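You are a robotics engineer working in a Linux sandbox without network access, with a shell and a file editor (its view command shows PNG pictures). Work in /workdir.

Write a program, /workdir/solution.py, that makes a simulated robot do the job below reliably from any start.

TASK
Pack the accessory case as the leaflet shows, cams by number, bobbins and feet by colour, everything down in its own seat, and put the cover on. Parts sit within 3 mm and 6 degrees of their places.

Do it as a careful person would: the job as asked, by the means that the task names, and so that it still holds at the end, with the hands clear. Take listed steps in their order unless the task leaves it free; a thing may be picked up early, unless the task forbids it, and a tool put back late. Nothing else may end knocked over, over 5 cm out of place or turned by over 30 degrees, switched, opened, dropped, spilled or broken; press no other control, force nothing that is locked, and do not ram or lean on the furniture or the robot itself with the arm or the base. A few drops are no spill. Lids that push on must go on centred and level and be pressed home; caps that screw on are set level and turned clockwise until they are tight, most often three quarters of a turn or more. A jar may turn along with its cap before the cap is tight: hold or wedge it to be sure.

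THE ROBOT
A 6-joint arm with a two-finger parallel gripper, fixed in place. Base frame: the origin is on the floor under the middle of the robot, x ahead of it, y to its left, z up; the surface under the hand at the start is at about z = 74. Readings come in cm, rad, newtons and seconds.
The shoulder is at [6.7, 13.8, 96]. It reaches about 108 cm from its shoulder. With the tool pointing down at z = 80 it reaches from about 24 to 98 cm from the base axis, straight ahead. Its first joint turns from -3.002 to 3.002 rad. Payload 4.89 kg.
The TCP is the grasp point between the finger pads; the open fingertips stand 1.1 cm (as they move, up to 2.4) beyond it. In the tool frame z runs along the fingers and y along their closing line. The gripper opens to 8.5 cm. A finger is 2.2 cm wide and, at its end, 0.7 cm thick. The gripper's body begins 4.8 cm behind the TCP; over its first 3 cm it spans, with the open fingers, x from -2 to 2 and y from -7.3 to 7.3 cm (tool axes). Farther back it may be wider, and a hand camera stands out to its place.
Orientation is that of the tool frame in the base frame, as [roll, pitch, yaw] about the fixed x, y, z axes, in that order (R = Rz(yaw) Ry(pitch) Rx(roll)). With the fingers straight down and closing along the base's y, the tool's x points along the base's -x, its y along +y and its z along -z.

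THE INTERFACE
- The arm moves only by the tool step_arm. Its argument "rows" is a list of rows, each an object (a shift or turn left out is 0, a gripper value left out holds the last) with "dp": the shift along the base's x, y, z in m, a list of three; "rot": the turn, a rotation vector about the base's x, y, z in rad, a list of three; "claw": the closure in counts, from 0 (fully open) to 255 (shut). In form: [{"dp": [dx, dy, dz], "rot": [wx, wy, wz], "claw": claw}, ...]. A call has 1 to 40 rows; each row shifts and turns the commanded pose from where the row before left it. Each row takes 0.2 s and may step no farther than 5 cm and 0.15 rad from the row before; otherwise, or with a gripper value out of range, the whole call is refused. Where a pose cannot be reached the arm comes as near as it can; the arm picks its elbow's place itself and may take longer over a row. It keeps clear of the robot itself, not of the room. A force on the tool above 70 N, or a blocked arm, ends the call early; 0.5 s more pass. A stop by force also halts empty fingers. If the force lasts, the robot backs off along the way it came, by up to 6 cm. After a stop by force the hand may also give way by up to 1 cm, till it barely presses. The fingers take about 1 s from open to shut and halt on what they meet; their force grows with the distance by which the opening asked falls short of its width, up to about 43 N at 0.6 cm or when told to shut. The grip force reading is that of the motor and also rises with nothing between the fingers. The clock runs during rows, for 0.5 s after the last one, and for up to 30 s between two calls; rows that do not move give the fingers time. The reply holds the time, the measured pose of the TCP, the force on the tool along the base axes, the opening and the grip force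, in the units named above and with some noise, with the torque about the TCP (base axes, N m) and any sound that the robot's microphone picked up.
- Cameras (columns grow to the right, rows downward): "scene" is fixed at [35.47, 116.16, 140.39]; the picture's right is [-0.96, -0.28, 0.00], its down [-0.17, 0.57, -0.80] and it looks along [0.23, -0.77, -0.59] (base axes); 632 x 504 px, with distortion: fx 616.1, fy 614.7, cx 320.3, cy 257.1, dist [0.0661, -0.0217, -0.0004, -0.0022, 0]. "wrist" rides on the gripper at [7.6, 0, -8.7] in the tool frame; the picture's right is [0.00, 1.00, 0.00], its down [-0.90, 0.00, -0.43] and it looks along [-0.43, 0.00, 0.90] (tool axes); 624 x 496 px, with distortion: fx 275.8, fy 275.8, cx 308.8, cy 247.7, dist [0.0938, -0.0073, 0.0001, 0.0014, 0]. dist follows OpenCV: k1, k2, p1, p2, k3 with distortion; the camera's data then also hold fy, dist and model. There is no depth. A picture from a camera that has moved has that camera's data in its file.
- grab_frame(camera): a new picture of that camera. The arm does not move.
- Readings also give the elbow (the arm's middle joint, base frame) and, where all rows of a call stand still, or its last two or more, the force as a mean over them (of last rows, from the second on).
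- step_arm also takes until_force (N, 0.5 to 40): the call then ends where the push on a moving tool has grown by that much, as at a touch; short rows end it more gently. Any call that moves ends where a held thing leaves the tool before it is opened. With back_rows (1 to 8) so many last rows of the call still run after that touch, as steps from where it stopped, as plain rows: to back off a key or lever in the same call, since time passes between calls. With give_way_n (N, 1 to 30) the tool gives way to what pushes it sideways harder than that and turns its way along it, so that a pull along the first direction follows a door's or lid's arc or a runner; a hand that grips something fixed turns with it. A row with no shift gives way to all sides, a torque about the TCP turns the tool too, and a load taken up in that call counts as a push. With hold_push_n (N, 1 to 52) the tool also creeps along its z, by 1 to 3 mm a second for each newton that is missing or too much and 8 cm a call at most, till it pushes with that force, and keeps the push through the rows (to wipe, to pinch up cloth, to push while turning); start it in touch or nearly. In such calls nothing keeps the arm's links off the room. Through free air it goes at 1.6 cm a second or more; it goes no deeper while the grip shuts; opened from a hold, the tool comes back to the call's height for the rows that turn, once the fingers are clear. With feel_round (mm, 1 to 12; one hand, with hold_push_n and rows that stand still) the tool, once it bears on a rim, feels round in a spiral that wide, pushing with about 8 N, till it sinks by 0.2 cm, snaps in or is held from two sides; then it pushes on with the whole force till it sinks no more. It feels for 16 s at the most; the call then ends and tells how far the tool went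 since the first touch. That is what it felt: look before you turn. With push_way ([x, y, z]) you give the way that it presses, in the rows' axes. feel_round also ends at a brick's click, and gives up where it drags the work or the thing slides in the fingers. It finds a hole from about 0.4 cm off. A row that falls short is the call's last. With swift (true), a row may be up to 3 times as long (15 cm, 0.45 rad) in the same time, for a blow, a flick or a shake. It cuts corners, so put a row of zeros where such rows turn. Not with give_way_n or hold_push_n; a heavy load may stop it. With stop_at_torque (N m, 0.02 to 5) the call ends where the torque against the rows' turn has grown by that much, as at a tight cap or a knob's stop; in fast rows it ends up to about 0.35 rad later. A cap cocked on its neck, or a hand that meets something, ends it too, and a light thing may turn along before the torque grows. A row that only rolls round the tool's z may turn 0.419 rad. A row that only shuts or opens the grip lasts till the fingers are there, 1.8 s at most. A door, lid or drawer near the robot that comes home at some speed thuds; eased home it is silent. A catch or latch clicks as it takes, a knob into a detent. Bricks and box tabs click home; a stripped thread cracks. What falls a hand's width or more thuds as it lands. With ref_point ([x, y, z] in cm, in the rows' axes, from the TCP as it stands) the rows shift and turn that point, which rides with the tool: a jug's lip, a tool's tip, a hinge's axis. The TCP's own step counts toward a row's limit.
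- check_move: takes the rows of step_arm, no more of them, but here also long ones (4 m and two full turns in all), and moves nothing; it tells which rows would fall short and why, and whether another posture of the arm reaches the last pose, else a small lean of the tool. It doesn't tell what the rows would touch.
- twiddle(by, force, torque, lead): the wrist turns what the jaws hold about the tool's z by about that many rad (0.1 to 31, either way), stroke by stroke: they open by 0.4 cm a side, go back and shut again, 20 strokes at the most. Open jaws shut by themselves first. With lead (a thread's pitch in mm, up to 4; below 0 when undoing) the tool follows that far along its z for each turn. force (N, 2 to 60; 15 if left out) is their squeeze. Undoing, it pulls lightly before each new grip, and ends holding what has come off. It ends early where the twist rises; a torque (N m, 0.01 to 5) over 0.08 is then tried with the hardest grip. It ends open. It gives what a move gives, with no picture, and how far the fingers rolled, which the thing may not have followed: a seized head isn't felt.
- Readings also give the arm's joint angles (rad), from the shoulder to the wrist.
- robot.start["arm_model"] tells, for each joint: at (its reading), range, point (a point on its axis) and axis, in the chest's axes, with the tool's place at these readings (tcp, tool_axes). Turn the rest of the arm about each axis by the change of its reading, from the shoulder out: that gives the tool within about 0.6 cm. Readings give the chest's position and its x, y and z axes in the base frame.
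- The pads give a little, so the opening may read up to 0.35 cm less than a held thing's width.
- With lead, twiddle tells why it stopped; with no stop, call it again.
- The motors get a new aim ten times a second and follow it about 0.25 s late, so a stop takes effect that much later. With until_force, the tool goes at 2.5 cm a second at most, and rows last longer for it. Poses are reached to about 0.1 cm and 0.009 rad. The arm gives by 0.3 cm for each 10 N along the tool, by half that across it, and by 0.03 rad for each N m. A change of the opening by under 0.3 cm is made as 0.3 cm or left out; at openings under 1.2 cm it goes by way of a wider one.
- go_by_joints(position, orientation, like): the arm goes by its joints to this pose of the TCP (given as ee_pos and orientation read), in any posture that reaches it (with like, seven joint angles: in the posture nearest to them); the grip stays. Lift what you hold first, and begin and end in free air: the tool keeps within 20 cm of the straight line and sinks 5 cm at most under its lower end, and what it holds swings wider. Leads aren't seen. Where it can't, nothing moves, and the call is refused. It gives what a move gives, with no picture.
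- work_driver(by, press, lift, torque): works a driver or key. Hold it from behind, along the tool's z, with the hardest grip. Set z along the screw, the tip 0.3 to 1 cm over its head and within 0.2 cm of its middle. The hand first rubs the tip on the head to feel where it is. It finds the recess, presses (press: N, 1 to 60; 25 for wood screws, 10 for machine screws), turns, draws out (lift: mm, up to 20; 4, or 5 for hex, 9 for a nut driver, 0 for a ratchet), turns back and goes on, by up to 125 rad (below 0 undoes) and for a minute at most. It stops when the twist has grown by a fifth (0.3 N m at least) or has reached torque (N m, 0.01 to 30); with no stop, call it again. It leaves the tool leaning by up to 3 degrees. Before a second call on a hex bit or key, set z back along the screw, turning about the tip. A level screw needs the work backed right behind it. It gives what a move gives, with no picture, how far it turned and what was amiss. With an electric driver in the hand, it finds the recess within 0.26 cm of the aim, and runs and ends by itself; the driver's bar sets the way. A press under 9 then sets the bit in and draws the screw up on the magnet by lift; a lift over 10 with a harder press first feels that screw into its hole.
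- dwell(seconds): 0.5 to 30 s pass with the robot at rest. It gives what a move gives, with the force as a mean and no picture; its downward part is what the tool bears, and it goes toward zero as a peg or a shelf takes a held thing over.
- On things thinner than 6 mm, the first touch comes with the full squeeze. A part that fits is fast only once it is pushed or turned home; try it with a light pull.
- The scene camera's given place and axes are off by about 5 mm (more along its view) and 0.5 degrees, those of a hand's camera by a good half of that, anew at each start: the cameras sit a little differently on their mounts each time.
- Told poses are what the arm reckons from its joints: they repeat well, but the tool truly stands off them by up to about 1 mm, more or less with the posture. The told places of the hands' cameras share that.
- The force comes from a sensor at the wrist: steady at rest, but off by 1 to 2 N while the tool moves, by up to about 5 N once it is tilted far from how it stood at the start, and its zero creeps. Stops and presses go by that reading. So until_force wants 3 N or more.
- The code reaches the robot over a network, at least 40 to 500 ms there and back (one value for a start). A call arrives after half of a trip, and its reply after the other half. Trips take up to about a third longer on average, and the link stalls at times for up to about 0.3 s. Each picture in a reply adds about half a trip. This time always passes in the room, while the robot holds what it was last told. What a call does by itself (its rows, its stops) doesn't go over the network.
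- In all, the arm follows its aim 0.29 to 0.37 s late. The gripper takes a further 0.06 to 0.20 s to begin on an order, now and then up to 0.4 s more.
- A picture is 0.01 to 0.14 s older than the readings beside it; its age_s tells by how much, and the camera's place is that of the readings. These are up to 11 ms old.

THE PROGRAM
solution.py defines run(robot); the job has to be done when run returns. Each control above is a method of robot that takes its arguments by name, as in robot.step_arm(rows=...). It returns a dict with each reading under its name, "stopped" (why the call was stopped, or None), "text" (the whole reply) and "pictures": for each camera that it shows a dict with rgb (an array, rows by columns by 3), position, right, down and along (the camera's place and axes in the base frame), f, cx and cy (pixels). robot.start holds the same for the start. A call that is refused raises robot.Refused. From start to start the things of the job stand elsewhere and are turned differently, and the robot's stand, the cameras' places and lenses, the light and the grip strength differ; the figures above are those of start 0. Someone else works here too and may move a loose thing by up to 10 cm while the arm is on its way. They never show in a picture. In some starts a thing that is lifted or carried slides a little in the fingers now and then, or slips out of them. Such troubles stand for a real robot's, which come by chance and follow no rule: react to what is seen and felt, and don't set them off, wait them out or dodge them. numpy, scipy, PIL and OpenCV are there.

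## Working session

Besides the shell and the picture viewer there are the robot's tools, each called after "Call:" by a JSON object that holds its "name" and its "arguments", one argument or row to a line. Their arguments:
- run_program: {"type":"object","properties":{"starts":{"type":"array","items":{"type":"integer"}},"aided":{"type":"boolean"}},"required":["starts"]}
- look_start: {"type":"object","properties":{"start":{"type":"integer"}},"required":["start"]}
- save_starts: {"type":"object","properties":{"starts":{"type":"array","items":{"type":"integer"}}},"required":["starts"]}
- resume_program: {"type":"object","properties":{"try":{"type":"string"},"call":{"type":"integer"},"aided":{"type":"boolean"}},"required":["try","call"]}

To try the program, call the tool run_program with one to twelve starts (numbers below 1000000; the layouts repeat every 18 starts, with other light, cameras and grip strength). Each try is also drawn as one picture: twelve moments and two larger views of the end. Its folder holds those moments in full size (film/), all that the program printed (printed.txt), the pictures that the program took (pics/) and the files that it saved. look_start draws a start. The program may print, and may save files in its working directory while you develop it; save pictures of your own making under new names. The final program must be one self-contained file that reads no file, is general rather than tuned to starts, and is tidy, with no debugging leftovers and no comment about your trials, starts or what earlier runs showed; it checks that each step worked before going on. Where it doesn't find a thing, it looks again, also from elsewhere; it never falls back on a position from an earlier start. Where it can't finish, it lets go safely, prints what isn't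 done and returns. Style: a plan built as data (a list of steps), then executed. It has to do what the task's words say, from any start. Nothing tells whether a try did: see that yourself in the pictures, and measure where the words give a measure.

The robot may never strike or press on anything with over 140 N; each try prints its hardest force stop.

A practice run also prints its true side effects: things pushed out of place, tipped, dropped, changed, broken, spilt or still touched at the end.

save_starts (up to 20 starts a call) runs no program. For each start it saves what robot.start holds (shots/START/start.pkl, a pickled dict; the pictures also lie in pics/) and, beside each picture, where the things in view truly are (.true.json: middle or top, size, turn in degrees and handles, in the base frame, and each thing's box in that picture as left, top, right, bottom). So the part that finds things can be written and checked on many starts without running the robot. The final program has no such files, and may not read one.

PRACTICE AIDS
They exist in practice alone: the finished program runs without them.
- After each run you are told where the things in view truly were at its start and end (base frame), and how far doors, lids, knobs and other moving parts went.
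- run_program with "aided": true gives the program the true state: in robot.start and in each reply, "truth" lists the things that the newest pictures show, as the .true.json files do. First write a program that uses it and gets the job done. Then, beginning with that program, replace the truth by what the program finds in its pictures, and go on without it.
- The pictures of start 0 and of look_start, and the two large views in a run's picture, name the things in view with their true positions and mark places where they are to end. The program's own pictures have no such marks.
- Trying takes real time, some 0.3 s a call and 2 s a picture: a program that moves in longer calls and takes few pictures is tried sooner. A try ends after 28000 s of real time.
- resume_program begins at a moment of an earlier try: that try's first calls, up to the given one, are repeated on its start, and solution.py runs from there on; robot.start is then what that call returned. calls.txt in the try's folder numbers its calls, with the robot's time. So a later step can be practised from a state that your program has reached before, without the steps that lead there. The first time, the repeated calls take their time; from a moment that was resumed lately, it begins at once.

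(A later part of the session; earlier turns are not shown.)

```bash
cd /workdir && cat src/p3_vision.py src/p4_arm.py src/p5_world.py
```

```text
# --------------------------------------------------------------------------------------- pictures

class View:
    """One picture. A picture of the hand camera also holds the tool's pose and the fingers' opening."""

    def __init__(self, picture):
        self.rgb = cv2.GaussianBlur(np.asarray(picture["rgb"], np.float32), (0, 0), 0.6)
        self.focal = np.array([picture["f"], picture.get("fy", picture["f"])], float)
        self.centre = np.array([picture["cx"], picture["cy"]], float)
        self.dist = np.array(picture.get("dist", np.zeros(5)), float)
        axes = np.c_[picture["right"], picture["down"], picture["along"]]
        self.camera = pose(picture["position"], turn(rotvec(axes)))
        self.tool, self.gap = None, OPEN_GAP
        self.tones = self.unusual = None
        self.free = (None, None)

    def attach(self, tool, gap, mount):
        self.tool, self.gap, self.camera = tool, gap, tool @ mount

    def lens(self, points):
        """Pixels of points that are given in the camera's frame."""
        depth = np.maximum(points[..., 2], 0.5)
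        x, y = np.clip(points[..., 0] / depth, -2, 2), np.clip(points[..., 1] / depth, -2, 2)
        k1, k2, p1, p2, k3 = self.dist
        r2 = x * x + y * y
        gain = 1 + r2 * (k1 + r2 * (k2 + r2 * k3))
        return np.stack([x * gain + 2 * p1 * x * y + p2 * (r2 + 2 * x * x),
                         y * gain + 2 * p2 * x * y + p1 * (r2 + 2 * y * y)], -1) * self.focal + self.centre

    def pixels(self, points):
        return self.lens(carry(inv(self.camera), points))

    def ray(self, uv):
        matrix = np.array([[self.focal[0], 0, self.centre[0]], [0, self.focal[1], self.centre[1]], [0, 0, 1]])
        x, y = cv2.undistortPoints(np.array([[uv]], float), matrix, self.dist)[0, 0]
        return unit(self.camera[:3, :3] @ (x, y, 1))

    def shade(self, image, points, value):
        """Paint what the convex hull of some points covers in the picture."""
        points = carry(inv(self.camera), points)
        points = points[points[:, 2] > 1]
        if len(points) > 2:
            fill(image, self.lens(points), value)

    def area(self, T, a, b, zs):
        """Which pixels show a flat box with the half sides a and b."""
        mask = np.zeros(self.rgb.shape[:2], np.uint8)
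        for x, y, _ in corners(np.arange(-2, 2) * a / 2, np.arange(-4, 4) * b / 4, (0,)):
            self.shade(mask, carry(T, corners((x, x + a / 2), (y, y + b / 4), zs)), 1)
        return mask > 0

    def inside(self, uv, border=4):
        return ((uv > border) & (uv < np.array(self.rgb.shape[1::-1]) - 1 - border)).all(-1)

    def sample(self, uv, image=None):
        uv = np.asarray(uv, np.float32)
        image = self.rgb if image is None else image
        if not uv.size:
            return np.zeros(uv.shape[:-1] + image.shape[2:], np.float32)
        grid = uv.reshape(len(uv), -1, 2)
        out = cv2.remap(image, grid, None, cv2.INTER_LINEAR, borderMode=cv2.BORDER_REPLICATE)
        return out.reshape(uv.shape[:-1] + image.shape[2:])

    def sees(self, points, others=()):
        """Which points lie in the picture, not hidden by the hand or by the (shape, pose) pairs given."""
        seen = self.inside(self.pixels(points))
        screens = [(shape, T, 0.08) for shape, T in others]
        if self.tool is not None:
            screens.append((hand_shape(self.gap, False), self.tool, 0.06))
        for shape, T, grow in screens:
            back = inv(T)
            seen[seen] = ~shape.hides(carry(back, points[seen]), carry(back, self.camera[:3, 3]), grow)
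        return seen

    def edges(self, shape, T, others=()):
        """A shape's visible edge points in its own frame, with their pixels and normals in the picture."""
        points, tangents = shape.edges(carry(inv(T), self.camera[:3, 3]))
        seen = self.sees(carry(T, points), others)
        points, tangents = points[seen], tangents[seen]
        uv = self.pixels(carry(T, points))
        along = self.pixels(carry(T, points + 0.05 * tangents)) - uv
        long = norm(along) > 0.3 * np.median(norm(along)) if len(along) else np.zeros(0, bool)
        return points[long], uv[long], unit(along[long])[:, ::-1] * (1, -1)

    def nearest_edges(self, uv, normals, reach):
        """How far along each normal the likeliest edge lies (px), and how clear it is (0 to 1)."""
        steps = np.arange(-np.ceil(reach) - 1.5, np.ceil(reach) + 1.6, 0.5)
        line = uv[:, None] + steps[:, None] * normals[:, None]
        side = (normals[:, ::-1] * (1, -1))[:, None]
        profile = sum(self.sample(line + s * side) for s in (-1, 0, 1)) / 3
        slope = norm(profile[:, 2:] - profile[:, :-2]) / (norm(profile).mean(1, keepdims=True) + 30)
        before, here, after = slope[:, :-2], slope[:, 1:-1], slope[:, 2:]
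        steps = steps[2:-2]
        clear = np.where((here >= before) & (here > after), here ** 2 / (here ** 2 + 0.035 ** 2), 0)
        best = (clear * here ** 0.3 * np.exp(-(steps / reach) ** 2)).argmax(1)
        before, here, after, clear = (a[np.arange(len(best)), best] for a in (before, here, after, clear))
        peak = np.clip(0.25 * (before - after) / np.minimum(before - 2 * here + after, -1e-9), -0.25, 0.25)
        return steps[best] + peak, clear


@dataclass
class Sighting:
    """A shape in a view; place(x) gives the camera's pose and the shape's for the unknowns x."""
    view: View
    shape: Shape
    place: callable
    others: list = ()


def fit_edges(sightings, spread, reaches, x=None):
    """Find the unknowns, each about zero with the spread given, that lay the shapes on the pictures' edges.

    Returns them, the share of the edge points that found an edge, and the number of those points.
    """
    spread = np.asarray(spread, float)
    x = np.zeros(len(spread)) if x is None else np.array(x, float)
    share, count = 0.0, 0
    for reach in reaches:
        slopes, misses, weights = [], [], []
        for s in sightings:
            camera, T = s.place(x)
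            here = inv(camera) @ T
            points, uv, normals = s.view.edges(s.shape, s.view.camera @ here, s.others)
            miss, clear = s.view.nearest_edges(uv, normals, reach)
            slope = np.zeros((len(uv), len(x)))
            for i, step in enumerate(np.eye(len(x)) * 1e-4):
                camera, T = s.place(x + step)
                there = inv(camera) @ T
                if not np.array_equal(here, there):
                    slope[:, i] = ((s.view.lens(carry(there, points)) - uv) * normals).sum(1) / 1e-4
            slopes.append(slope)
            misses.append(miss)
            weights.append(clear)
        slope, miss, clear = np.vstack(slopes), np.concatenate(misses), np.concatenate(weights)
        step = np.zeros(len(x))
        for _ in range(5):
            weight = 0.5 * clear / (1 + ((miss - slope @ step) / (0.4 * reach)) ** 2) ** 2
            step = np.linalg.solve(slope.T * weight @ slope + np.diag(spread ** -2),
                                   slope.T * weight @ miss - x / spread ** 2)
        x = x + step
        count = len(miss)
        share = float((clear * np.exp(-((miss - slope @ step) / 1.3) ** 2)).sum() / max(count, 1))
    return x, share, count


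def tones(rgb):
    """Two hues and a brightness, which a colour cast or a shadow only shifts."""
    r, g, b = np.moveaxis(np.log(np.asarray(rgb, np.float32) + 12), -1, 0)
    return np.stack([r - g, b - g, 0.2 * (r + g + b)], -1)


def fill(image, outline, value):
    """Paint the convex hull of some pixels."""
    hull = cv2.convexHull((np.clip(outline, -4000, 4000) * 16).round().astype(np.int32))
    cv2.fillConvexPoly(image, hull, value, cv2.LINE_8, 4)


def find_from_above(views, shape, height, top, ground, middle, cell, headings, others=()):
    """Match a big thing's look from above against the pictures; height is its frame's, top its face's in that frame.

    Returns how well the best place fits (up to 1), and the pose there.
    """
    steps = np.arange(-75, 75, cell)
    grid = np.stack(np.broadcast_arrays(middle[0] + steps, middle[1] + steps[:, None], height + top), -1)
    total, count = np.zeros(grid.shape, np.float32), np.zeros(grid.shape[:2], np.float32)
    for view in views:
        seen = view.sees(grid.reshape(-1, 3), others).reshape(count.shape)
        weight = seen * norm(grid - view.camera[:3, 3]) ** -6 * 1e12
        total += weight[..., None] * tones(view.sample(view.pixels(grid)))
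        count += weight
    known = count > 0
    if not known.any():
        return 0.0, None
    plan = np.where(known[..., None], total / (count[..., None] + 1e-9), 0).astype(np.float32)
    plan[~known] = plan[known].mean(0)
    plan += np.random.default_rng(0).normal(0, 0.03, plan.shape).astype(np.float32)
    best = (0.0, None)
    for yaw in headings:
        T = pose(R=turn(Z * yaw))
        half = np.ceil((abs(carry(T, shape.vertices)).max(0)[:2] + 2) / cell).astype(int)
        look = np.zeros((*(2 * half[::-1] + 1), 3), np.float32) + tones(PAINTS[ground])
        for solid in sorted(shape.solids, key=lambda solid: solid.points[:, 2].max()):
            fill(look, carry(T, solid.points)[:, :2] / cell + half, tones(PAINTS[solid.paint]).tolist())
        fit = cv2.matchTemplate(plan, cv2.GaussianBlur(look, (0, 0), 1), cv2.TM_CCOEFF_NORMED)
        _, score, _, corner = cv2.minMaxLoc(fit)
        if score > best[0]:
            best = (score, shifted(T, grid[corner[1] + half[1], corner[0] + half[0]] - Z * top))
    return best


def fit_big(shape, T, views, others, near=False, level=True):
    """Fit a big thing from a rough pose or a near one. Returns its pose, the share of its edges found, and their number."""
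    if not views:
        return T, 0.0, 0
    spread = np.array([1, 1, FIXED, FIXED, FIXED, 0.1] if level else [1, 1, 1, 0.15, 0.15, 0.1]) * (0.3 if near else 1)
    reaches = (6, 4, 3, 2, 1.5) if near else (14, 10, 6, 4, 3, 2) if level else (20, 16, 14, 10, 8, 6, 4, 3, 2)
    x, share, count = fit_edges([Sighting(view, shape, lambda x, view=view: (view.camera, T @ twist(x)), others)
                                 for view in views], spread, reaches)
    return T @ twist(x), share, count


# ---------------------------------------------------------------------------------------- the arm

class Trouble(Exception):
    """A step did not go as it should."""


class Arm:
    """The arm's kinematics and its moves. aim is the commanded pose, tool the one that was read."""

    def __init__(self, robot):
        self.robot = robot
        self.reading = robot.start
        model = robot.start["arm_model"]
        self.moving = [k for k, axis in enumerate(model["axis"]) if norm(np.array(axis)) > 0.5]
        self.zero, self.limits, points, axes = (np.array(model[key], float)[self.moving]
                                                for key in ("at", "range", "point", "axis"))
        chest = pose(robot.start["chest position"], np.array(robot.start["chest axes"]).T)
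        self.points, self.axes = carry(chest, points), unit(axes @ chest[:3, :3].T)
        self.tool_at_zero = chest @ pose(model["tcp"], turn(rotvec(np.array(model["tool_axes"]).T)))
        self.aim = self.tool

    @property
    def tool(self):
        return pose(self.reading["ee_pos"], Rotation.from_euler("xyz", self.reading["orientation"]).as_matrix())

    @property
    def gap(self):
        return self.reading["finger_gap"]

    @property
    def joints(self):
        return np.array(self.reading["joint angles"], float)[self.moving]

    def forward(self, joints):
        """The tool's pose, and a point and the axis of each joint."""
        T, points, axes = np.eye(4), [], []
        for point, axis, angle in zip(self.points, self.axes, joints - self.zero):
            points.append(T[:3, :3] @ point + T[:3, 3])
            axes.append(T[:3, :3] @ axis)
            R = turn(axis * angle)
            T = T @ pose(point - R @ point, R)
        return T @ self.tool_at_zero, np.array(points), np.array(axes)

    def solve(self, goal, near=None):
        """The joint angles for a pose, in the posture near those given; None if they are out of range."""
        joints = np.array(self.zero if near is None else near)
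        if near is None:
            bearings = [np.arctan2(*(T[:2, 3] - self.points[0, :2])[::-1]) for T in (goal, self.tool_at_zero)]
            joints[0] += wrap(bearings[0] - bearings[1])
            turned_by = rotvec(self.forward(joints)[0][:3, :3].T @ goal[:3, :3])[2]
            joints[-1] += turned_by * np.sign(self.axes[-1] @ self.tool_at_zero[:3, 2])
        for _ in range(20):
            T, points, axes = self.forward(joints)
            miss = np.r_[(goal[:3, 3] - T[:3, 3]) / 30, cv2.Rodrigues(goal[:3, :3] @ T[:3, :3].T)[0][:, 0]]
            if norm(miss) < 1e-3:
                if near is None:
                    joints[-1] = wrap(joints[-1])
                margin = np.minimum(joints - self.limits[:, 0], self.limits[:, 1] - joints)
                bent = joints[2] > 0.2 and abs(np.sin(joints[4])) > 0.3
                return joints if bent and margin.min() > 0.04 else None
            J = np.vstack([np.cross(axes, T[:3, 3] - points).T / 30, axes.T])
            step = np.linalg.solve(J.T @ J + 1e-4 * np.eye(len(joints)), J.T @ miss)
            joints = joints + step / max(1, abs(step).max() / 0.4)
        return None

    def call(self, rows, **guards):
        try:
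            self.reading = self.robot.step_arm(rows=rows, **guards)
        except self.robot.Refused as refusal:
            self.aim = self.tool
            raise Trouble(f"a move was refused: {refusal}")
        return self.reading["stopped"]

    def follow(self, poses, **guards):
        """Go through the poses, one a row. Returns why the arm stopped early, or None."""
        for first in range(0, len(poses), 40):
            rows = []
            for T in poses[first:first + 40]:
                rows.append({"dp": ((T[:3, 3] - self.aim[:3, 3]) / 100).tolist(),
                             "rot": rotvec(T[:3, :3] @ self.aim[:3, :3].T).tolist()})
                self.aim = T
            stopped = self.call(rows, **guards)
            if stopped:
                self.aim = self.tool
                return stopped
        return None

    def off_aim(self):
        return max(norm(self.tool[:3, 3] - self.aim[:3, 3]), 14 * norm(rotvec(inv(self.tool) @ self.aim)))

    def go(self, poses):
        """Go through the poses and come to rest at the last one."""
        goal = poses[-1]
        for _ in range(2):
            stopped = self.follow(poses + [goal])
            if not stopped and self.off_aim() > 0.22:
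                stopped = self.follow([goal])
            if stopped:
                raise Trouble(stopped)
            missed = self.off_aim()
            if missed <= 0.22:
                return
            self.aim = self.tool
            if missed > 3:
                break
            poses = line(self.aim, goal, 1.5)
        if missed > 0.5:
            raise Trouble("the arm fell short")

    def move(self, goal, stride=1.5):
        self.go(line(self.aim, goal, stride))

    def feel(self, goal, force, fastest=0.5):
        """Go straight toward the goal, slowing as it nears. Returns whether something stopped the tool."""
        start, poses = self.aim, []
        way = left = max(norm(goal[:3, 3] - start[:3, 3]), 4 * norm(rotvec(inv(start) @ goal)), 0.01)
        while left > 0:
            left = max(0, left - np.clip(0.3 * left, 0.12, fastest))
            poses.append(between(goal, start, left / way))
        return self.follow(poses, until_force=force) is not None

    def settle(self, goal, within=0.05, tries=3):
        """Go to the goal, and nudge the tool till the readings put it over that place."""
        self.move(goal, 0.6)
        for _ in range(tries):
            miss = (goal[:3, 3] - self.tool[:3, 3]) * (1, 1, 0)
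            if abs(miss).max() < within:
                break
            there = shifted(self.aim, 0.7 * miss)
            self.go([shifted(there, Z * 0.4), there])

    def fingers(self, gap):
        self.call([{"claw": int(round(255 * np.clip(1 - gap / OPEN_GAP, 0, 1)))}])


# --------------------------------------------------------------------------------------- the room

class World:
    """What is known of the bench: things maps a name to a shape and its pose."""

    TRAVEL_HEIGHT = 6.4

    def __init__(self, arm):
        self.arm = arm
        self.things, self.skins, self.changes = {}, {}, 0

    def put(self, name, shape, T):
        self.changes += 1
        self.things[name] = (shape, T)
        skin = carry(T, shape.skin)
        self.skins[name] = (skin, skin.min(0), skin.max(0))

    def drop(self, name):
        self.changes += 1
        self.things.pop(name, None)
        self.skins.pop(name, None)

    def move_tray(self, T):
        """Give the tray a new pose; what lies on it goes along."""
        change = T @ inv(self.pose("tray"))
        for name in [name for name, (_, P) in self.things.items() if name in KINDS and self.over_tray(P[:3, 3], 0)]:
            self.put(name, KINDS[name].shape, change @ self.pose(name))
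        self.put("tray", TRAY, T)

    def pose(self, name):
        return self.things[name][1]

    def others(self, *skip):
        return [thing for name, thing in self.things.items() if name not in skip]

    def over_tray(self, point, radius):
        return (abs(carry(inv(self.pose("tray")), point)) - TRAY.vertices.max(0))[:2].max() < radius

    def floors(self, point, radius):
        """The heights of the tray, the board and the table, as far as they lie within a radius of a point."""
        board = self.pose("board")
        outside = (abs(carry(inv(board), point)) - BOARD.vertices.max(0))[:2].max()
        shown = [(self.pose("tray")[2, 3], self.over_tray(point, radius)),
                 (board[2, 3], outside < radius and not self.over_tray(point, -radius)),
                 (board[2, 3] - BOARD_HEIGHT, outside > -radius)]
        return [height for height, near in shown if near]

    def clearance(self, body, T, skip=(), far=3.0):
        """How far a shape at this pose is from the table and the things, up to far."""
        tips = carry(T, body.vertices)
        low, high = tips.min(0) - far, tips.max(0) + far
        least = min(far, tips[:, 2].min() - self.pose("board")[2, 3] + BOARD_HEIGHT)
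        near = [np.zeros((0, 3))]
        for name, (shape, P) in self.things.items():
            skin, skin_low, skin_high = self.skins[name]
            if name in skip or (skin_low > high).any() or (skin_high < low).any():
                continue
            close = tips[((tips > skin_low - far) & (tips < skin_high + far)).all(1)]
            if len(close):
                least = min(least, shape.distance(carry(inv(P), close)).min())
            near.append(skin[((skin > low) & (skin < high)).all(1)])
        near = carry(inv(T), np.vstack(near))
        for solid in body.solids:
            close = near[((near > solid.points.min(0) - least) & (near < solid.points.max(0) + least)).all(1)]
            if len(close):
                least = min(least, solid.distance(close).min())
        return float(least)

    def reaches(self, tool, near=None):
        """The joint angles for this pose, if the wrist and the forearm then keep off the furniture."""
        joints = self.arm.solve(tool, near)
        if joints is not None:
            points = self.arm.forward(joints)[1]
            points = np.vstack([np.linspace(points[2], points[3], 4), points[4:]])
            tall = [thing for name, thing in self.things.items() if name in FURNITURE or name == "cover"]
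            if all(shape.distance(carry(inv(T), points)).min() > 8 for shape, T in tall):
                return joints
        return None

    def viewpoints(self, target, distance, azimuth, slope, mount, skip=()):
        """Poses of the open hand from which the camera sees the target, those nearest the wished direction first."""
        options = [(abs(aside) + 1.5 * abs(tip) + lean + 0.04 * back, azimuth + aside, slope + tip, lean, distance + back)
                   for aside in np.arange(-12, 12) * np.pi / 12 for tip in (0, -0.25, 0.25, 0.5)
                   for lean in (0, 0.25, 0.5) for back in (0, 6, 14) if lean - 0.1 < slope + tip < 1.1]
        around = target + 1.3 * np.array([X, -X, Y, -Y, Z]) + Z * 0.4
        for _, az, slope, lean, distance in sorted(options):
            R = turn(Z * az) @ turn(-Y * (max(0.0, slope - 0.42) + lean)) @ DOWN
            eye = target - distance * np.array([np.sin(slope) * np.cos(az), np.sin(slope) * np.sin(az), -np.cos(slope)])
            tool = pose(eye - R @ mount[:3, 3], R)
            if (np.allclose(self.raised(tool, OPEN_GAP), tool) and self.clearance(hand_shape(OPEN_GAP), tool) > 2.5
                    and self.reaches(tool) is not None
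                    and not any(shape.hides(carry(inv(T), around), carry(inv(T), eye), 0).any()
                                for shape, T in self.others("board", "tray", *skip))):
                yield tool

    def raised(self, tool, gap, load=None, extra=0.0):
        """The pose lifted till the hand and its load, a (shape, pose in the tool frame), pass over all parts."""
        bodies = [(hand_shape(gap), np.eye(4))] + ([load] if load else [])
        lowest = min(carry(tool @ hold, shape.vertices)[:, 2].min() for shape, hold in bodies)
        return shifted(tool, Z * max(0, self.pose("board")[2, 3] + self.TRAVEL_HEIGHT + extra - lowest))

    def hover(self, tool, gap, load=None):
        """The pose lifted till nothing stands between the fingers or near the load."""
        tool = self.raised(tool, gap, load)
        bodies = [(hand_shape(0), np.eye(4))] + ([load] if load else [])
        for _ in range(12):
            if all(self.clearance(shape, tool @ hold, (), 0.8) >= 0.8 for shape, hold in bodies):
                break
            tool = shifted(tool, Z * 0.7)
        return tool

    def route(self, goal, gap, load=None):
        """Poses that lead up, across and down to the goal."""
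        start, first, last = self.arm.aim, self.arm.joints, self.reaches(goal)
        if last is None:
            raise Trouble("the place is out of reach")
        bodies = [(hand_shape(gap), np.eye(4))] + ([load] if load else [])

        def room(T):
            return min(self.clearance(shape, T @ hold) for shape, hold in bodies)

        shift = goal[:3, 3] - start[:3, 3]
        n = int(max(norm(shift) / 3.5, abs(last - first)[3:].sum() / 0.13,
                    norm(rotvec(goal[:3, :3] @ start[:3, :3].T)) / 0.1)) + 1
        shares = np.cumsum(np.minimum(1, 0.5 * np.minimum(np.arange(1, n + 3), np.arange(n + 2, 0, -1))))
        across = [pose(start[:3, 3] + s * shift, self.arm.forward(first + s * (last - first))[0][:3, :3])
                  for s in shares[:-1] / shares[-1]]
        preferred = 5 if load is None and norm(shift) > 12 else 0
        for extra in sorted((0, 1.5, 3, 5, 7, 10, 14, 19), key=lambda extra: extra != preferred):
            way = [self.raised(T, gap, load, extra) for T in [start] + across + [goal]]
            wanted = min(1.5, 0.8 * room(way[0]), 0.8 * room(way[-1]))
            if all(room(T) >= wanted for T in way):
                legs = [(a, b) for a, b in zip([start] + way, way + [goal]) if not np.allclose(a, b)]
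                poses = [T for a, b in legs for T in line(a, b, 2.5 if norm((b - a)[:2, 3]) < 0.1 else 4.5)] or [goal]
                joints = first
                for T in poses:
                    joints = None if joints is None else self.reaches(T, joints)
                if joints is not None:
                    return poses
        raise Trouble("there is no free way")
```

```bash
cd /workdir && cat src/p6_finder.py src/p7_planner.py
```

```text
# --------------------------------------------------------------------------------- finding things

def likeness(seen, paint, hue=0.17, light=0.4):
    """How well tones suit a paint that may lie in shade or be paled by glare (0 to 1)."""
    own = tones(PAINTS[paint])
    share = np.clip(seen[..., :2] @ own[:2] / (own[:2] @ own[:2] + 1e-3), 0.65, 1.1)
    brighter = (seen[..., 2] - own[2]) / 0.6
    return np.exp(-0.5 * (norm(seen[..., :2] - share[..., None] * own[:2]) / hue) ** 2
                  - 0.5 * ((brighter - np.clip(brighter, -light, light / 2)) / 0.3) ** 2)


def about_middle(kind, T, x):
    """The pose T, shifted by x[:3] and turned by x[3:6] about the thing's middle."""
    middle = carry(T, kind.shape.middle)
    return pose(middle + x[:3], turn(x[3:6])) @ shifted(T, -middle)


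class Finder:
    """Finds the things in pictures of the hand camera."""

    SURE, FAIR, LIKELY = 0.5, 0.42, 0.33
    SEEN = 0.4

    def __init__(self, world):
        self.world = world
        self.balance = np.ones(3)

    def set_balance(self, views):
        """Take the colour cast from the tray's plate."""
        bare = carry(self.world.pose("tray"), corners(np.arange(-10, 10, 0.5), (-2.0, 1.7, 5.8), (0,)))
        seen = np.vstack([view.sample(view.pixels(bare[view.sees(bare)])) for view in views])
        self.balance = np.array(PAINTS["plate"]) / np.median(seen, 0)

    def study(self, view):
        """Note the picture's tones under even light, and how unlike the floor around it each pixel is."""
        if view.tones is not None:
            return
        seen = tones(view.rgb * self.balance)
        size = seen.shape[1::-1]
        small = cv2.resize(seen, None, fx=0.25, fy=0.25, interpolation=cv2.INTER_AREA)
        mat = view.area(self.world.pose("board"), 15.0, 39.5, (0,))
        board = view.area(self.world.pose("board"), 15.6, 40.1, (-BOARD_HEIGHT, 0))
        floors = (("wood", ~mat), ("mat", board), ("plate", view.area(self.world.pose("tray"), 10.7, 6.7, (0,))))
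        distance, light = np.full(seen.shape[:2], 9, np.float32), np.zeros(seen.shape[:2], np.float32)
        for paint, mask in floors:
            own = tones(PAINTS[paint])
            floor, scale = np.zeros_like(small) + own, np.array([0.1, 0.1, 0.5])
            inside = cv2.resize(mask.astype(np.float32), small.shape[1::-1], interpolation=cv2.INTER_AREA)
            for _ in range(3):
                weight = (inside * np.exp(-0.5 * norm((small - floor) / scale) ** 2))[..., None].astype(np.float32)
                floor = ((cv2.GaussianBlur(weight * small, (0, 0), 4) + 1e-3 * own)
                         / (cv2.GaussianBlur(weight, (0, 0), 4)[..., None] + 1e-3))
                scale = np.array([0.06, 0.06, 0.2])
            floor = cv2.resize(floor, size)
            off = seen - floor
            here = np.hypot(norm(off[..., :2]) / 0.11, off[..., 2] / np.where(off[..., 2] < 0, 0.42, 0.25))
            distance[mask] = np.minimum(distance, here)[mask]
            light[mask] = np.clip(floor[..., 2] - own[2], -0.45, 0.2)[mask]
        view.tones = seen - light[..., None] * Z.astype(np.float32)
        view.unusual = distance ** 4 / (distance ** 4 + 1)
        rim = board & ~mat
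        view.unusual[rim] *= 1 - 0.7 * likeness(view.tones[rim], "wood", 0.2, 1.2)

    def open_pixels(self, view, name):
        """1 where the picture shows neither the hand nor a known thing other than the one named."""
        if view.free[0] != (name, self.world.changes):
            view.free = ((name, self.world.changes), self.mask(view, name))
        return view.free[1]

    def mask(self, view, name):
        mask = np.ones(view.rgb.shape[:2], np.uint8)
        for solid in hand_shape(view.gap, False).solids:
            view.shade(mask, carry(view.tool, solid.points), 0)
        for other, (shape, T) in self.world.things.items():
            if other == "tray":
                patches = [solid for solid in shape.solids[1:] if solid.paint != "plate"]
                rim = np.zeros_like(mask)
                for solid, value in zip(shape.solids, (1, 0)):
                    view.shade(rim, carry(T, solid.points), value)
                mask[rim > 0] = 0
                for solid in patches:
                    view.shade(mask, carry(T, solid.points), 0)
            elif other not in (name, "board"):
                for points in ([shape.skin] if shape.radius > 5 else [solid.points for solid in shape.solids]):
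                    view.shade(mask, carry(T, points), 0)
        return cv2.erode(mask, np.ones((7, 7))).astype(np.float32)

    def evidence(self, kind, view):
        """For each of the kind's paints: up to 1 where a pixel shows it, down to -1 where it shows the floor."""
        self.study(view)
        free = self.open_pixels(view, kind.name)
        return np.stack([free * (view.unusual * (0.8 + 1.2 * likeness(view.tones, paint, 0.22, 0.8)) - 1)
                         for paint in kind.shape.paints], -1).astype(np.float32)

    def spots(self, kind, evidence):
        """Places where the kind's colours show, the strongest first."""
        found, board = [], self.world.pose("board")
        weights = np.sqrt(list(kind.shape.paints.values()))
        for view, maps in evidence.items():
            scale = view.focal[0] / (view.camera[2, 3] - board[2, 3])
            blurred = cv2.GaussianBlur(np.maximum(maps, 0), (0, 0), 0.45 * kind.shape.radius * scale)
            strength = np.exp(np.average(np.log(np.atleast_3d(blurred) + 0.005), -1, weights))
            peaks = (strength == ndimage.maximum_filter(strength, 15)) & (strength > 0.025)
            for v, u in np.argwhere(peaks):
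                ray = view.ray((u, v))
                reach = (board[2, 3] + 0.7 * kind.shape.middle[2] - view.camera[2, 3]) / min(ray[2], -0.01)
                spot = view.camera[:3, 3] + reach * ray
                x, y, _ = carry(inv(board), spot)
                if reach < 55 and -50 < x < 32 and abs(y) < 60:
                    found.append((strength[v, u], spot))
        return [spot for _, spot in sorted(found, key=lambda item: -item[0])]

    def witnesses(self, kind, views, point):
        """The pictures that show a place best."""
        around = point + 0.6 * kind.shape.radius * np.array([X, -X, Y, -Y, 0 * Z, 0.5 * Z])
        others = self.world.others(kind.name, "board", "tray")
        worth = [view.sees(around, others).mean() ** 3 * 30 / norm(point - view.camera[:3, 3]) for view in views]
        return [views[k] for k in np.argsort(worth)[::-1][:3] if worth[k] > 0.3 * max(worth) > 0.02]

    def attitudes(self, kind, anyhow):
        """Poses with the middle over the origin: at rest on the floor or, with anyhow, turned every way."""
        if anyhow:
            k = np.arange(60)
            height = 1 - (k + 0.5) / 30
            downs = np.c_[np.sqrt(1 - height ** 2) * np.cos(2.4 * k), np.sqrt(1 - height ** 2) * np.sin(2.4 * k), height]
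            if kind.round:
                downs = [(0, np.sin(a), -np.cos(a)) for a in np.arange(0, 3.0 if kind.flip is None else 1.6, 0.26)]
        for rest in kind.rests(downs if anyhow else kind.downs):
            count = 1 if kind.round and abs(rest[2, 2]) > 0.99 else 16 if anyhow else 24
            for yaw in np.arange(count) * 2 * np.pi / count:
                yield pose(R=turn(Z * yaw)) @ rest

    def levels(self, kind, point, radius):
        """The heights at which the kind can rest about a point."""
        levels = self.world.floors(point, radius)
        return levels + [self.world.pose("board")[2, 3] + kind.stand] * (kind.stand > 0)

    def guesses(self, kind, evidence, views, spot, anyhow):
        """The poses near a spot whose outlines cover the kind's colours best."""
        shape, half = kind.shape, 22
        cell = shape.radius / (half - 2)
        steps = np.arange(-19, 20) * 1.5 * cell
        levels = self.levels(kind, spot, 3)
        places = corners(spot[0] + steps, spot[1] + steps, min(levels) + np.arange(0, 3.7, 0.3) if anyhow else levels)
        frames = []
        for view in views:
            along = unit(spot - view.camera[:3, 3])
            right = unit(np.cross(view.camera[:3, 1], along))
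            back = inv(pose(view.camera[:3, 3], np.c_[right, np.cross(along, right), along]))
            depth = norm(spot - view.camera[:3, 3])
            across = np.arange(-3 * half, 3 * half + 1) * cell
            uv = view.pixels(carry(inv(back), np.stack(np.broadcast_arrays(across, across[:, None], depth), -1)))
            patch = view.sample(uv, evidence[view]) * view.inside(uv)[..., None]
            frames.append((patch.astype(np.float32), back, depth / cell))

        def flat(points, back, focal):
            points = carry(back, points)
            return points[:, :2] / points[:, 2:] * focal

        found, lookups, colours = [], {}, list(shape.paints)
        for attitude in self.attitudes(kind, anyhow):
            height = round(carry(attitude, shape.middle)[2], 1)
            T, total = shifted(attitude, spot - Z * height), 0
            for k, (patch, back, focal) in enumerate(frames):
                look = np.zeros((2 * half + 1, 2 * half + 1, len(colours)), np.float32)
                for solid in sorted(shape.solids, key=lambda solid: -carry(back @ T, solid.middle)[2]):
                    fill(look, flat(solid.points, back @ T, focal) + half,
                         [float(paint == solid.paint) for paint in colours])
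                if (k, height) not in lookups:
                    at = np.clip(flat(places + Z * height, back, focal).round() + 2 * half, 0, 4 * half).astype(int)
                    lookups[k, height] = at[:, 1] * (4 * half + 1) + at[:, 0]
                total = total + cv2.matchTemplate(patch, look, cv2.TM_CCORR).ravel()[lookups[k, height]]
            found.append((total.max(), shifted(attitude, places[total.argmax()])))
        best = []
        for worth, T in sorted(found, key=lambda item: -item[0]):
            if worth <= 0 or len(best) == (8 if anyhow else 5):
                break
            if all(kind.difference(T, other)[1] > 0.45 for other in best):
                best.append(T)
        return best

    def fit(self, kind, views, T, spread, reaches):
        others = self.world.others(kind.name, "board", "tray")
        x, share, count = fit_edges([Sighting(view, kind.shape, lambda x, view=view: (view.camera, about_middle(kind, T, x)), others)
                                     for view in views], spread, reaches)
        return about_middle(kind, T, x), share * min(1, count / (25 * len(views)))

    def outline(self, kind, view, T):
        """A picture of the thing at this pose that holds the numbers of its paints, from 1."""
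        self.study(view)
        label = np.zeros(view.rgb.shape[:2], np.uint8)
        for solid in sorted(kind.shape.solids, key=lambda solid: -norm(carry(T, solid.middle) - view.camera[:3, 3])):
            view.shade(label, carry(T, solid.points), list(kind.shape.paints).index(solid.paint) + 1)
        return label

    def contrast(self, kind, views, T):
        """How much more unlike the floor the pictures are inside the thing's outline than just outside it."""
        marks = []
        for view in views:
            inside, free = np.minimum(self.outline(kind, view, T), 1), self.open_pixels(view, kind.name)
            around = cv2.dilate(inside, np.ones((13, 13))) - cv2.dilate(inside, np.ones((5, 5)))
            if (inside * free).sum() > 10:
                marks.append(np.average(view.unusual, weights=inside * free) - (view.unusual * free)[around > 0].mean())
        return max(0.0, np.mean(marks)) if marks else 0.0

    def colour(self, kind, views, T):
        """How well the colours inside the thing's outline suit its paints (0 to 1)."""
        marks = []
        for view in views:
            label = self.outline(kind, view, T)
            for solid in hand_shape(view.gap, False).solids:
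                view.shade(label, carry(view.tool, solid.points), 0)
            mark = count = 0
            for k, paint in enumerate(kind.shape.paints):
                seen = view.tones[cv2.erode((label == k + 1).astype(np.uint8), np.ones((3, 3))) > 0]
                if len(seen) > 8:
                    lit = seen[np.argsort(seen[:, 2])[len(seen) * 4 // 10:len(seen) * 9 // 10]].mean(0)
                    mark, count = mark + len(seen) ** 0.5 * likeness(lit, paint), count + len(seen) ** 0.5
            if count:
                marks.append(mark / count)
        return (max(marks) + np.mean(marks)) / 2 if marks else 0.0

    def read_numeral(self, kind, views, T):
        """The pose turned about its own z so that the number is where the pictures show it."""
        x, y, z = kind.numeral
        rings = np.array([carry(T, circle(0, 0, z, np.hypot(x, y) + dr, 72)) for dr in (-0.2, -0.1, 0, 0.1, 0.2)])
        ink = np.zeros(72)
        for view in views:
            seen = view.sees(rings.reshape(-1, 3)).reshape(5, 72)
            if seen.any():
                light = np.log(view.sample(view.pixels(rings))[..., 1] + 12)
                ink += (seen * np.clip(abs(light - np.median(light[seen])) - 0.1, 0, 0.5)).sum(0)
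        peak = ndimage.gaussian_filter1d(ink, 3, mode="wrap").argmax()
        return T @ pose(R=turn(Z * ((peak + 0.5) * np.pi / 36 - np.arctan2(y, x))))

    def window_suits(self, kind, views, T):
        """False where the pictures show a foot's sole with a window that it should not have, or without its own."""
        marks = []
        for view in views:
            eye = carry(inv(T), view.camera[:3, 3])
            points = corners((-0.33, 0.33), (-1.28, -0.78, -0.25), (0.26 if eye[2] > 0 else -0.01,))
            if abs(unit(eye)[2]) > 0.35 and (view.sees(carry(T, points)) & ~kind.shape.hides(points, eye, -0.01)).all():
                seen = view.sample(view.pixels(carry(T, points)), view.tones).reshape(2, 3, 3)
                marks.append(norm(seen[:, 1] - (seen[:, 0] + seen[:, 2]) / 2).mean())
        return not marks or (np.mean(marks) > 0.07) == kind.window

    def agreement(self, kind, views, T, share):
        """How well a pose agrees with the pictures (0 to 1), given the share of its edges that they show."""
        on_tray = self.world.over_tray(carry(T, kind.shape.middle), 0.5)
        colour = self.colour(kind, views, T)
        score = (share * colour * (share if on_tray else self.contrast(kind, views, T))) ** 0.5 * share ** 0.25
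        return score * (1 if kind.window is None or self.window_suits(kind, views, T) else 0.5)

    def track(self, kind, views, T, reaches=(6, 4, 3, 2, 1.5), yaw=0.15):
        """Fit a pose that is nearly right, at the same height. Returns it and the share of its edges that show."""
        return self.fit(kind, views, T, [0.3, 0.3, FIXED, FIXED, FIXED, yaw], reaches)

    def gauge(self, kind, views, T):
        """As track, but the height and the tilt are measured too."""
        return self.fit(kind, views, T, [0.3, 0.3, 0.3, 0.2, 0.2, 0.15], (4, 3, 3, 2, 1.5))

    def refine(self, kind, views, T, anyhow=False):
        """Fit a rough pose to the pictures. Returns it and its agreement."""
        tilt = 0.3 if anyhow else FIXED
        T, share = self.fit(kind, views, T, [0.5, 0.5, 0.4 if len(views) > 1 else FIXED, tilt, tilt, 0.3], (5, 4, 3, 2))
        if kind.numeral and T[2, 2] > 0.7:
            T = self.read_numeral(kind, views, T)
        bottom = carry(T, kind.shape.vertices)[:, 2].min()
        level = min(self.levels(kind, carry(T, kind.shape.middle), 1), key=lambda level: abs(level - bottom))
        resting = abs(level - bottom) < 0.3 and not anyhow
        T = shifted(T, Z * (level - bottom) * resting)
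        T, share = self.fit(kind, views, T, [0.3, 0.3, FIXED if resting else 0.2, tilt, tilt, 0.2], (3, 2, 1.5))
        return T, self.agreement(kind, views, T, share) * (1 if resting else 0.9)

    def findings(self, kind, views, near, anyhow):
        """The best pose and its agreement at each of the likeliest places, or at those near a point."""
        evidence = {view: self.evidence(kind, view) for view in views}
        spots, tried = self.spots(kind, evidence), []
        if near is not None:
            spots = [spot for spot in spots if norm((spot - near)[:2]) < 4] + [near]
        for spot in spots:
            if len(tried) < 5 and all(norm(spot - other) > kind.shape.radius for other in tried):
                tried.append(spot)
                witnesses = self.witnesses(kind, views, spot)
                guesses = self.guesses(kind, evidence, witnesses, spot, anyhow) if witnesses else []
                if guesses:
                    yield max((self.refine(kind, witnesses, T, anyhow) for T in guesses), key=lambda found: found[1])

    def search(self, kind, views, near=None, anyhow=False):
        """The kind's likeliest pose in the pictures, and how well it agrees with them."""
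        best = (None, 0.0)
        for number, found in enumerate(self.findings(kind, views, near, anyhow)):
            best = max(best, found, key=lambda found: found[1])
            if best[1] > self.SURE and number > 0:
                break
        return best

    def leads(self, kind, views):
        """The places that are worth a closer look, the best first."""
        found = sorted(self.findings(kind, views, None, False), key=lambda found: -found[1])
        return [carry(T, kind.shape.middle) for T, score in found[:3] if score > 0.2]

    def is_bare(self, views, points):
        """Whether the picture that shows some points of the floor best shows nothing but floor there."""
        views = [view for view in views if view.sees(points, self.world.others("board")).all()]
        if not views:
            return False
        view = min(views, key=lambda view: norm(points[0] - view.camera[:3, 3]))
        self.study(view)
        return (view.sample(view.pixels(points), view.unusual) > 0.5).sum() < 2


# ------------------------------------------------------------------------------- choosing a grip

@dataclass
class Transfer:
    """One grip that takes a thing to a goal.

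    approach: the tool's pose in the thing's frame before the fingers close, and opening their gap then.
    hold: the thing's pose in the tool frame once they have closed.
    goal: its pose at the end, in the frame of the thing named by onto.
    """
    grip: Grip
    approach: np.ndarray
    opening: float
    hold: np.ndarray
    goal: np.ndarray
    onto: str


def grasps(grip):
    """Tool poses in the thing's frame, in all directions about the closing line."""
    for y in circle(0, 0, 0, 1, 24, -np.pi / 24, 47 * np.pi / 24) if grip.axis is None else (grip.axis, -grip.axis):
        for k in range(24):
            z = turn(y * k * np.pi / 12) @ -Z
            yield pose(grip.point + z * (grip.depth - tip_reach(grip.width)), np.c_[np.cross(y, z), y, z])


class Planner:
    """Chooses transfers. failed maps a thing's name to the approaches that did not work."""

    RELEASE = 0.55
    ALL_ROUND = np.arange(24) * np.pi / 12
    SHIFTS = sorted(itertools.product((0, -0.3, 0.3, -0.6, 0.6, -0.9, 0.9), (0, 0.15, 0.3, 0.45, 0.6, 0.75)),
                    key=lambda shift: norm(np.array(shift)))

    def __init__(self, world):
        self.world, self.risks, self.failed = world, {}, defaultdict(list)

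    def options(self, kind, T, goal, most_lean):
        """(cost, grip, tool pose in the thing's frame, goal) for the grips that suit both attitudes."""
        for end, (number, grip) in itertools.product(kind.twins(goal), enumerate(kind.grips)):
            ups = np.array([T[2, :3], end[2, :3]])
            bottoms = (kind.shape.vertices @ ups.T).min(0)
            tips = corners((-PAD_HALF, PAD_HALF), (-grip.width / 2 - 0.8, grip.width / 2 + 0.8), (tip_reach(grip.width),))
            for G in grasps(grip):
                leans, slants = np.arccos(np.clip(-ups @ G[:3, 2], -1, 1)), abs(ups @ G[:3, 1])
                if leans.max() > most_lean or slants.max() > 0.6:
                    continue
                cost = leans ** 2 @ (1, 1.5) + 3 * slants @ slants + 0.3 * number
                cost += 0.02 * norm(rotvec(inv(self.world.arm.aim) @ T @ G))
                cost += sum(0.4 * np.exp(-(norm(rotvec(inv(G) @ old)) / 0.4) ** 2) for old in self.failed[kind.name])
                placed = ((dx * dx + dz * dz, G @ pose((dx, 0, -dz))) for dx, dz in self.SHIFTS if dz < grip.depth)
                placed = (item for item in placed if ((carry(item[1], tips) @ ups.T).min(0) > bottoms + 0.12).all())
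                for extra, H in itertools.islice(placed, 5):
                    yield cost + 0.4 * extra, grip, H, end

    def risk(self, tool, gap, load=None, skip=()):
        """A cost for how near the hand comes to things, here and on its way down; infinite where it cannot come."""
        key = (tuple(tool.round(2).ravel()), gap, skip)
        if key not in self.risks:
            risk = np.inf
            if all(self.world.reaches(T) is not None for T in (self.world.raised(tool, gap, load), tool)):
                risk = 0
                for up, wanted in ((0, 0.25), (1.0, 0.65), (3.0, 0.65)):
                    room = self.world.clearance(hand_shape(gap), shifted(tool, Z * up), skip, wanted)
                    risk += 0.4 * (1 - room / wanted) ** 2 if room > 0.12 else np.inf
                    if risk == np.inf:
                        break
            self.risks[key] = risk
        return self.risks[key]

    def approach(self, T, grip, G, skews):
        """The risk, the approach and the opening that suit a grasp best; the pads undo a skew as they close."""
        best, point = (np.inf, None, None), carry(T, grip.point)
        for skew, room in itertools.product(skews, (1.4, 1.0, 0.65)):
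            if best[0] > abs(skew) + 0.05:
                tool = pose(point, turn(Z * skew)) @ shifted(T @ G, -point)
                gap = min(OPEN_GAP, grip.width + room)
                best = min(best, (abs(skew) + self.risk(tool, gap), inv(T) @ tool, gap), key=lambda item: item[0])
        return best

    def transfer(self, kind, skews, goal, onto, most_lean, spins):
        """The best transfer to a goal, which may be turned about the vertical by one of the spins; or None."""
        T, base = self.world.pose(kind.name), self.world.pose(onto)
        best, least = None, np.inf
        for cost, grip, G, end in sorted(self.options(kind, T, base @ goal, most_lean), key=lambda item: item[0]):
            if cost >= least:
                break
            hold = inv(G)
            if hand_shape(grip.width + 0.3).distance(carry(hold, kind.shape.skin)).min() < 0.08:
                continue
            risk, approach, opening = self.approach(T, grip, G, skews)
            ends = [about_middle(kind, end, np.r_[0, 0, 0, Z * spin]) for spin in spins]
            for end in sorted(ends, key=lambda end: norm(rotvec(inv(T) @ end))):
                total = cost + risk + 0.02 * norm(rotvec(inv(T) @ end))
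                if total >= least:
                    break
                total += self.risk(end @ G, grip.width + self.RELEASE, (kind.shape, hold), (kind.name,))
                if total < least:
                    best, least = Transfer(grip, approach, opening, hold, inv(base) @ end, onto), total - 0.03
        return best

    def goals(self, kind, spots):
        """Where a thing can go: to its seat or else, to be taken anew, to a better rest at one of the free spots."""
        yield kind.seat, "tray", 0.6, self.ALL_ROUND if kind.spins else [0]
        T, board = self.world.pose(kind.name), self.world.pose("board")
        nearly = turn(unit(swing(-Z, -T[2, :3])) * kind.rocks * (abs(T[2, 2]) < 0.5)) @ -Z
        for rest, spot in itertools.product(kind.rests([nearly] + kind.downs[1:]), spots):
            goal, spins = shifted(rest, spot), self.ALL_ROUND
            if rest[2, 2] < 0.5:
                # A thing that still lies is easiest to stand up with its top toward the robot.
                outward = board[:3, :3].T @ carry(board, spot)
                towards = np.arctan2(-outward[1], -outward[0]) - np.arctan2(rest[1, 2], rest[0, 2])
                goal, spins = about_middle(kind, goal, np.r_[0, 0, 0, Z * towards]), (0, -0.26, 0.26)
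            apart, angle = kind.difference(T, board @ goal)
            if apart > 4 or angle > 0.4:
                yield goal, "board", 1.15, spins

    def plan(self, kind, goals):
        """A transfer to the first of the goals that one can be found for."""
        self.risks = {}
        for skews, goal in itertools.product([(0,), (0.26, -0.26, 0.52, -0.52, 0.78, -0.78)], goals):
            found = self.transfer(kind, skews, *goal)
            if found:
                return found
        raise Trouble("no grip fits")
```

```bash
cd /workdir && cat src/p8_scout.py
```

```text
# ------------------------------------------------------------------------------ looking and finding

class Scout:
    """Moves the camera about and keeps the world up to date.

    doubts maps each thing that has to be found anew to the place where it may be, or to None.
    load is the (shape, pose in the tool frame) of what the fingers hold.
    """

    SURVEYS = [(0.0, 0.3, [(-13, -28), (-13, 0), (-13, 28), (8, 30), (8, 0), (8, -30)]),
               (0.7, 0.45, [(10, -30), (14, -10), (8, 12), (5, 34), (-10, 36), (-24, 20), (-10, 8), (-24, -5),
                            (-12, -28)])]

    def __init__(self, robot):
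        self.robot, self.arm = robot, Arm(robot)
        self.world = World(self.arm)
        self.finder = Finder(self.world)
        self.told_mount = self.mount = inv(self.arm.tool) @ View(robot.start["pictures"]["wrist"]).camera
        self.overview, self.doubts, self.load = [], dict.fromkeys(KINDS), None

    def look(self):
        view = View(self.robot.grab_frame(camera="wrist")["pictures"]["wrist"])
        view.attach(view.camera @ inv(self.told_mount), self.arm.gap, self.mount)
        return view

    def travel(self, goal):
        self.arm.go(self.world.route(goal, self.arm.gap, self.load))

    def screens(self, view, *skip):
        """All that can hide a thing in a picture."""
        held = [] if self.load is None else [(self.load[0], view.tool @ self.load[1])]
        return self.world.others("board", *skip) + held

    def look_at(self, target, distance, directions, skip=()):
        """Pictures of a place from about these (azimuth, slope) directions, as far as the arm gets there."""
        views = []
        for azimuth, slope in directions:
            for tool in itertools.islice(self.world.viewpoints(target, distance, azimuth, slope, self.mount, skip), 12):
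                if all(norm((tool @ self.mount - view.camera)[:3, 3]) > 0.3 * distance for view in views):
                    try:
                        self.travel(tool)
                    except Trouble:
                        continue
                    if self.arm.gap < OPEN_GAP - 0.5:
                        self.arm.fingers(OPEN_GAP)
                    views.append(self.look())
                    break
        return views

    def look_at_tray(self, distance, directions):
        tray = self.world.pose("tray")
        return self.look_at(tray[:3, 3], distance, [(heading(tray) + aside, slope) for aside, slope in directions], KINDS)

    def survey(self, azimuth, slope, spots):
        board = self.world.pose("board")
        return [view for spot in spots
                for view in self.look_at(carry(board, (*spot, 0)), 32, [(heading(board) + azimuth, slope)], ["cover"])]

    def furnish(self, board):
        self.world.put("board", BOARD, board)
        for name, (shape, at) in FURNITURE.items():
            self.world.put(name, shape, board @ pose((*at, -BOARD_HEIGHT)))

    def spot_tray(self):
        """Find the tray roughly, in the fixed camera's picture or else with the hand camera swung round."""
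        views, home = [View(self.robot.start["pictures"]["scene"])], self.arm.aim
        for swing_by in (0.0, 0.5, 1.0, -0.5, None):
            score, tray = find_from_above(views, TRAY, TABLE + BOARD_HEIGHT + TRAY_HEIGHT, 0, "mat", home[:3, 3], 0.5,
                                          np.arange(0, 2 * np.pi, 0.1))
            if score > 0.5:
                self.world.put("tray", TRAY, tray)
                self.furnish(tray @ pose((0, 5.5, -TRAY_HEIGHT), turn(Z * np.pi / 2)))
                return
            if swing_by is not None:
                self.arm.move(pose(R=turn(Z * swing_by)) @ home, 3)
                views = [self.look()]
        raise Trouble("the tray is not to be seen")

    def find_board(self, views):
        tray, board = self.world.pose("tray"), self.world.pose("board")
        height = tray[2, 3] - TRAY_HEIGHT
        _, rough = find_from_above(views, BOARD, height, 0, "wood", tray[:3, 3], 1.0,
                                   heading(board) + np.arange(-0.3, 0.31, 0.03))
        fits = [fit_big(BOARD, shifted(T, Z * (height - T[2, 3])), views, self.world.others("board", *FURNITURE))
                for T in (board, rough) if T is not None]
        self.furnish(max(fits, key=lambda fit: fit[1])[0])

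    def find_cover(self, views):
        """Returns whether the pictures show the cover, flat on the board or else resting on something."""
        shape, board = KINDS["cover"].shape, self.world.pose("board")
        screens = [self.world.things[name] for name in FURNITURE]
        known = [self.world.pose("cover")] if "cover" in self.world.things else []
        T, share = None, 0
        for lift in (0, 1.5, 3.5):
            _, rough = find_from_above(views, shape, board[2, 3] + lift, 6.6, "mat", board[:3, 3], 0.5,
                                       np.arange(0, np.pi, 0.05), screens)
            for start in [rough] * (rough is not None) + known * (lift == 1.5):
                fit = fit_big(shape, start, views, screens, level=lift == 0)
                if fit[1] > share + 0.03:
                    T, share, _ = fit
            if share > 0.55 and not self.world.over_tray(T[:3, 3], 6):
                break
        if share > Finder.SEEN:
            self.world.put("cover", shape, T)
            self.doubts.pop("cover", None)
        return share > Finder.SEEN

    def watch_cover(self, view):
        """Doubt the cover's place if a picture that should show it does not, since the hand has to keep off it."""
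        if "cover" in self.world.things:
            _, share, count = fit_big(*self.world.things["cover"], [view], self.screens(view, "cover"), near=True)
            if count > 80 and share < 0.25:
                self.doubts["cover"] = None

    def calibrate(self):
        """Look at the tray from all round, to find its exact place and the camera's true place on the hand."""
        for aside in (0.0, 0.3):
            views = self.look_at_tray(24, np.array([(0.1, 0.3), (0.8, 0.7), (1.57, 0.15), (2.3, 0.7), (3.1, 0.3)]) + (aside, 0))
            tray = self.world.pose("tray")
            _, tray = find_from_above(views, TRAY, tray[2, 3], 0, "mat", tray[:3, 3], 0.4,
                                      heading(tray) + np.arange(-0.6, 0.61, 0.03))
            if len(views) > 2 and tray is not None:
                sightings = [Sighting(view, TRAY, lambda x, view=view: (view.camera @ twist(x[6:]), tray @ twist(x)),
                                      self.screens(view, "tray")) for view in views]
                x, share, _ = fit_edges(sightings, [1, 1, 0.5, FIXED, FIXED, 0.1] + [0.4] * 3 + [0.01] * 3,
                                        (12, 8, 6, 4, 3, 2, 2, 1.5))
                if share > 0.45:
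                    self.mount = self.mount @ twist(x[6:])
                    self.world.put("tray", TRAY, tray @ twist(x))
                    return views
        raise Trouble("the tray's seats are not to be made out")

    def find_case(self):
        """Find the tray, the board and the cover."""
        self.spot_tray()
        views = self.survey(*self.SURVEYS[0])
        self.find_board(views)
        if not self.find_cover(views):
            self.seek(KINDS["cover"])
        close = self.calibrate()
        self.overview = views + close
        for view in self.overview:
            view.attach(view.tool, view.gap, self.mount)
        self.find_board(views)
        self.find_cover(self.overview)
        self.finder.set_balance(close)

    def find_parts(self):
        """Find the parts in the overview, the most distinct ones first; look closer where that leaves a doubt."""
        for name in SEARCH_ORDER:
            kind = KINDS[name]
            T, score = self.finder.search(kind, self.overview)
            if score > Finder.LIKELY:
                self.world.put(name, kind.shape, T)
                self.doubts[name] = carry(T, kind.shape.middle)
            if score > Finder.SURE:
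                del self.doubts[name]
        for name in SEARCH_ORDER:
            try:
                self.seek(KINDS[name])
            except Trouble as trouble:
                print(f"{name}: {trouble}")

    def inspect(self, kind, point):
        """Look closely at a place from two sides. Returns whether the thing is there."""
        outward = np.arctan2(point[1], point[0])
        views = self.look_at(point, 22, [(outward - 0.9, 0.5), (outward + 0.9, 0.5)], [kind.name])
        found = [self.finder.search(kind, views, point)]
        if views and kind.name in self.world.things and norm(self.world.pose(kind.name)[:3, 3] - point) < 4:
            found.append(self.finder.refine(kind, views, self.world.pose(kind.name), True))
        if max(score for _, score in found) < Finder.SURE + 0.1 and len(views) > 1:
            found.append(self.finder.search(kind, views, point, True))
        T, score = max(found, key=lambda item: item[1])
        if score > Finder.FAIR:
            if len(views) > 1 and self.world.over_tray(T[:3, 3], 0):
                T, _ = self.finder.gauge(kind, views, T)
            self.world.put(kind.name, kind.shape, T)
            del self.doubts[kind.name]
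        return score > Finder.FAIR

    def outlooks(self, hint):
        """Sets of new pictures: about the hint, then of the whole bench."""
        if hint is not None:
            outward = np.arctan2(hint[1], hint[0])
            yield self.look_at(hint, 32, [(outward + 1.0, 0.35), (outward - 1.0, 0.35)], ["cover"])
        for survey in self.SURVEYS:
            yield self.survey(*survey)

    def seek(self, kind):
        """Find a thing if its place is in doubt."""
        if kind.name not in self.doubts:
            return
        hint = self.doubts[kind.name]
        if kind.name == "cover":
            found = any(self.find_cover(views) for views in self.outlooks(hint))
        else:
            found = hint is not None and self.inspect(kind, hint) or any(
                self.inspect(kind, point) for views in self.outlooks(hint) for point in self.finder.leads(kind, views))
        if not found:
            raise Trouble("it is not to be found")

    def follow_tray(self, views, unless_within=0.0):
        """Fit the tray anew, since it is loose; if it has gone from its place, look for it from higher up."""
        old = self.world.pose("tray")
        T, share, count = fit_big(TRAY, old, views, self.screens(views[0], "tray") if views else [], near=True)
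        for _ in range(2):
            if share < Finder.SEEN or count < 100:
                self.arm.move(shifted(self.arm.aim, Z * 7), 2.5)
                view = self.look()
                screens = self.screens(view, "tray", *PARTS)
                _, rough = find_from_above([view], TRAY, old[2, 3], 0, "mat", old[:3, 3], 0.4,
                                           np.arange(0, 2 * np.pi, 0.05), screens)
                T, share, count = fit_big(TRAY, old if rough is None else rough, [view], screens)
        if share < Finder.SEEN or count < 100:
            raise Trouble("the tray is not to be seen")
        if abs(carry(T, TRAY.vertices) - carry(old, TRAY.vertices)).max() > unless_within:
            self.world.move_tray(T)

    def free_spots(self, kind):
        """A few bare places on the board, in its frame, that are easy to reach and not far from the thing."""
        board, spots = self.world.pose("board"), []
        probe = turned((0.3, 4.5, 6, 4.5, None))
        disc = np.vstack([circle(0, 0, 0, r, 16) for r in (0.7, 1.8, 3.0)])
        thing = self.world.pose(kind.name)[:3, 3] if self.load is None else self.arm.tool[:3, 3]

        def effort(spot):
            point = carry(board, spot)
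            return 0.25 * norm(point - thing) + abs(norm(point[:2]) - 68)

        for spot in sorted(corners(np.arange(-11, 10, 2), np.arange(-35, 36, 2), (0,)), key=effort):
            T = board @ pose(spot)
            if (all(norm(spot - other) > 9 for other in spots) and self.world.clearance(probe, T, (kind.name,), 0.2) > 0
                    and self.finder.is_bare(self.overview, carry(T, disc))):
                spots.append(spot)
                if len(spots) == 3:
                    break
        return spots
```

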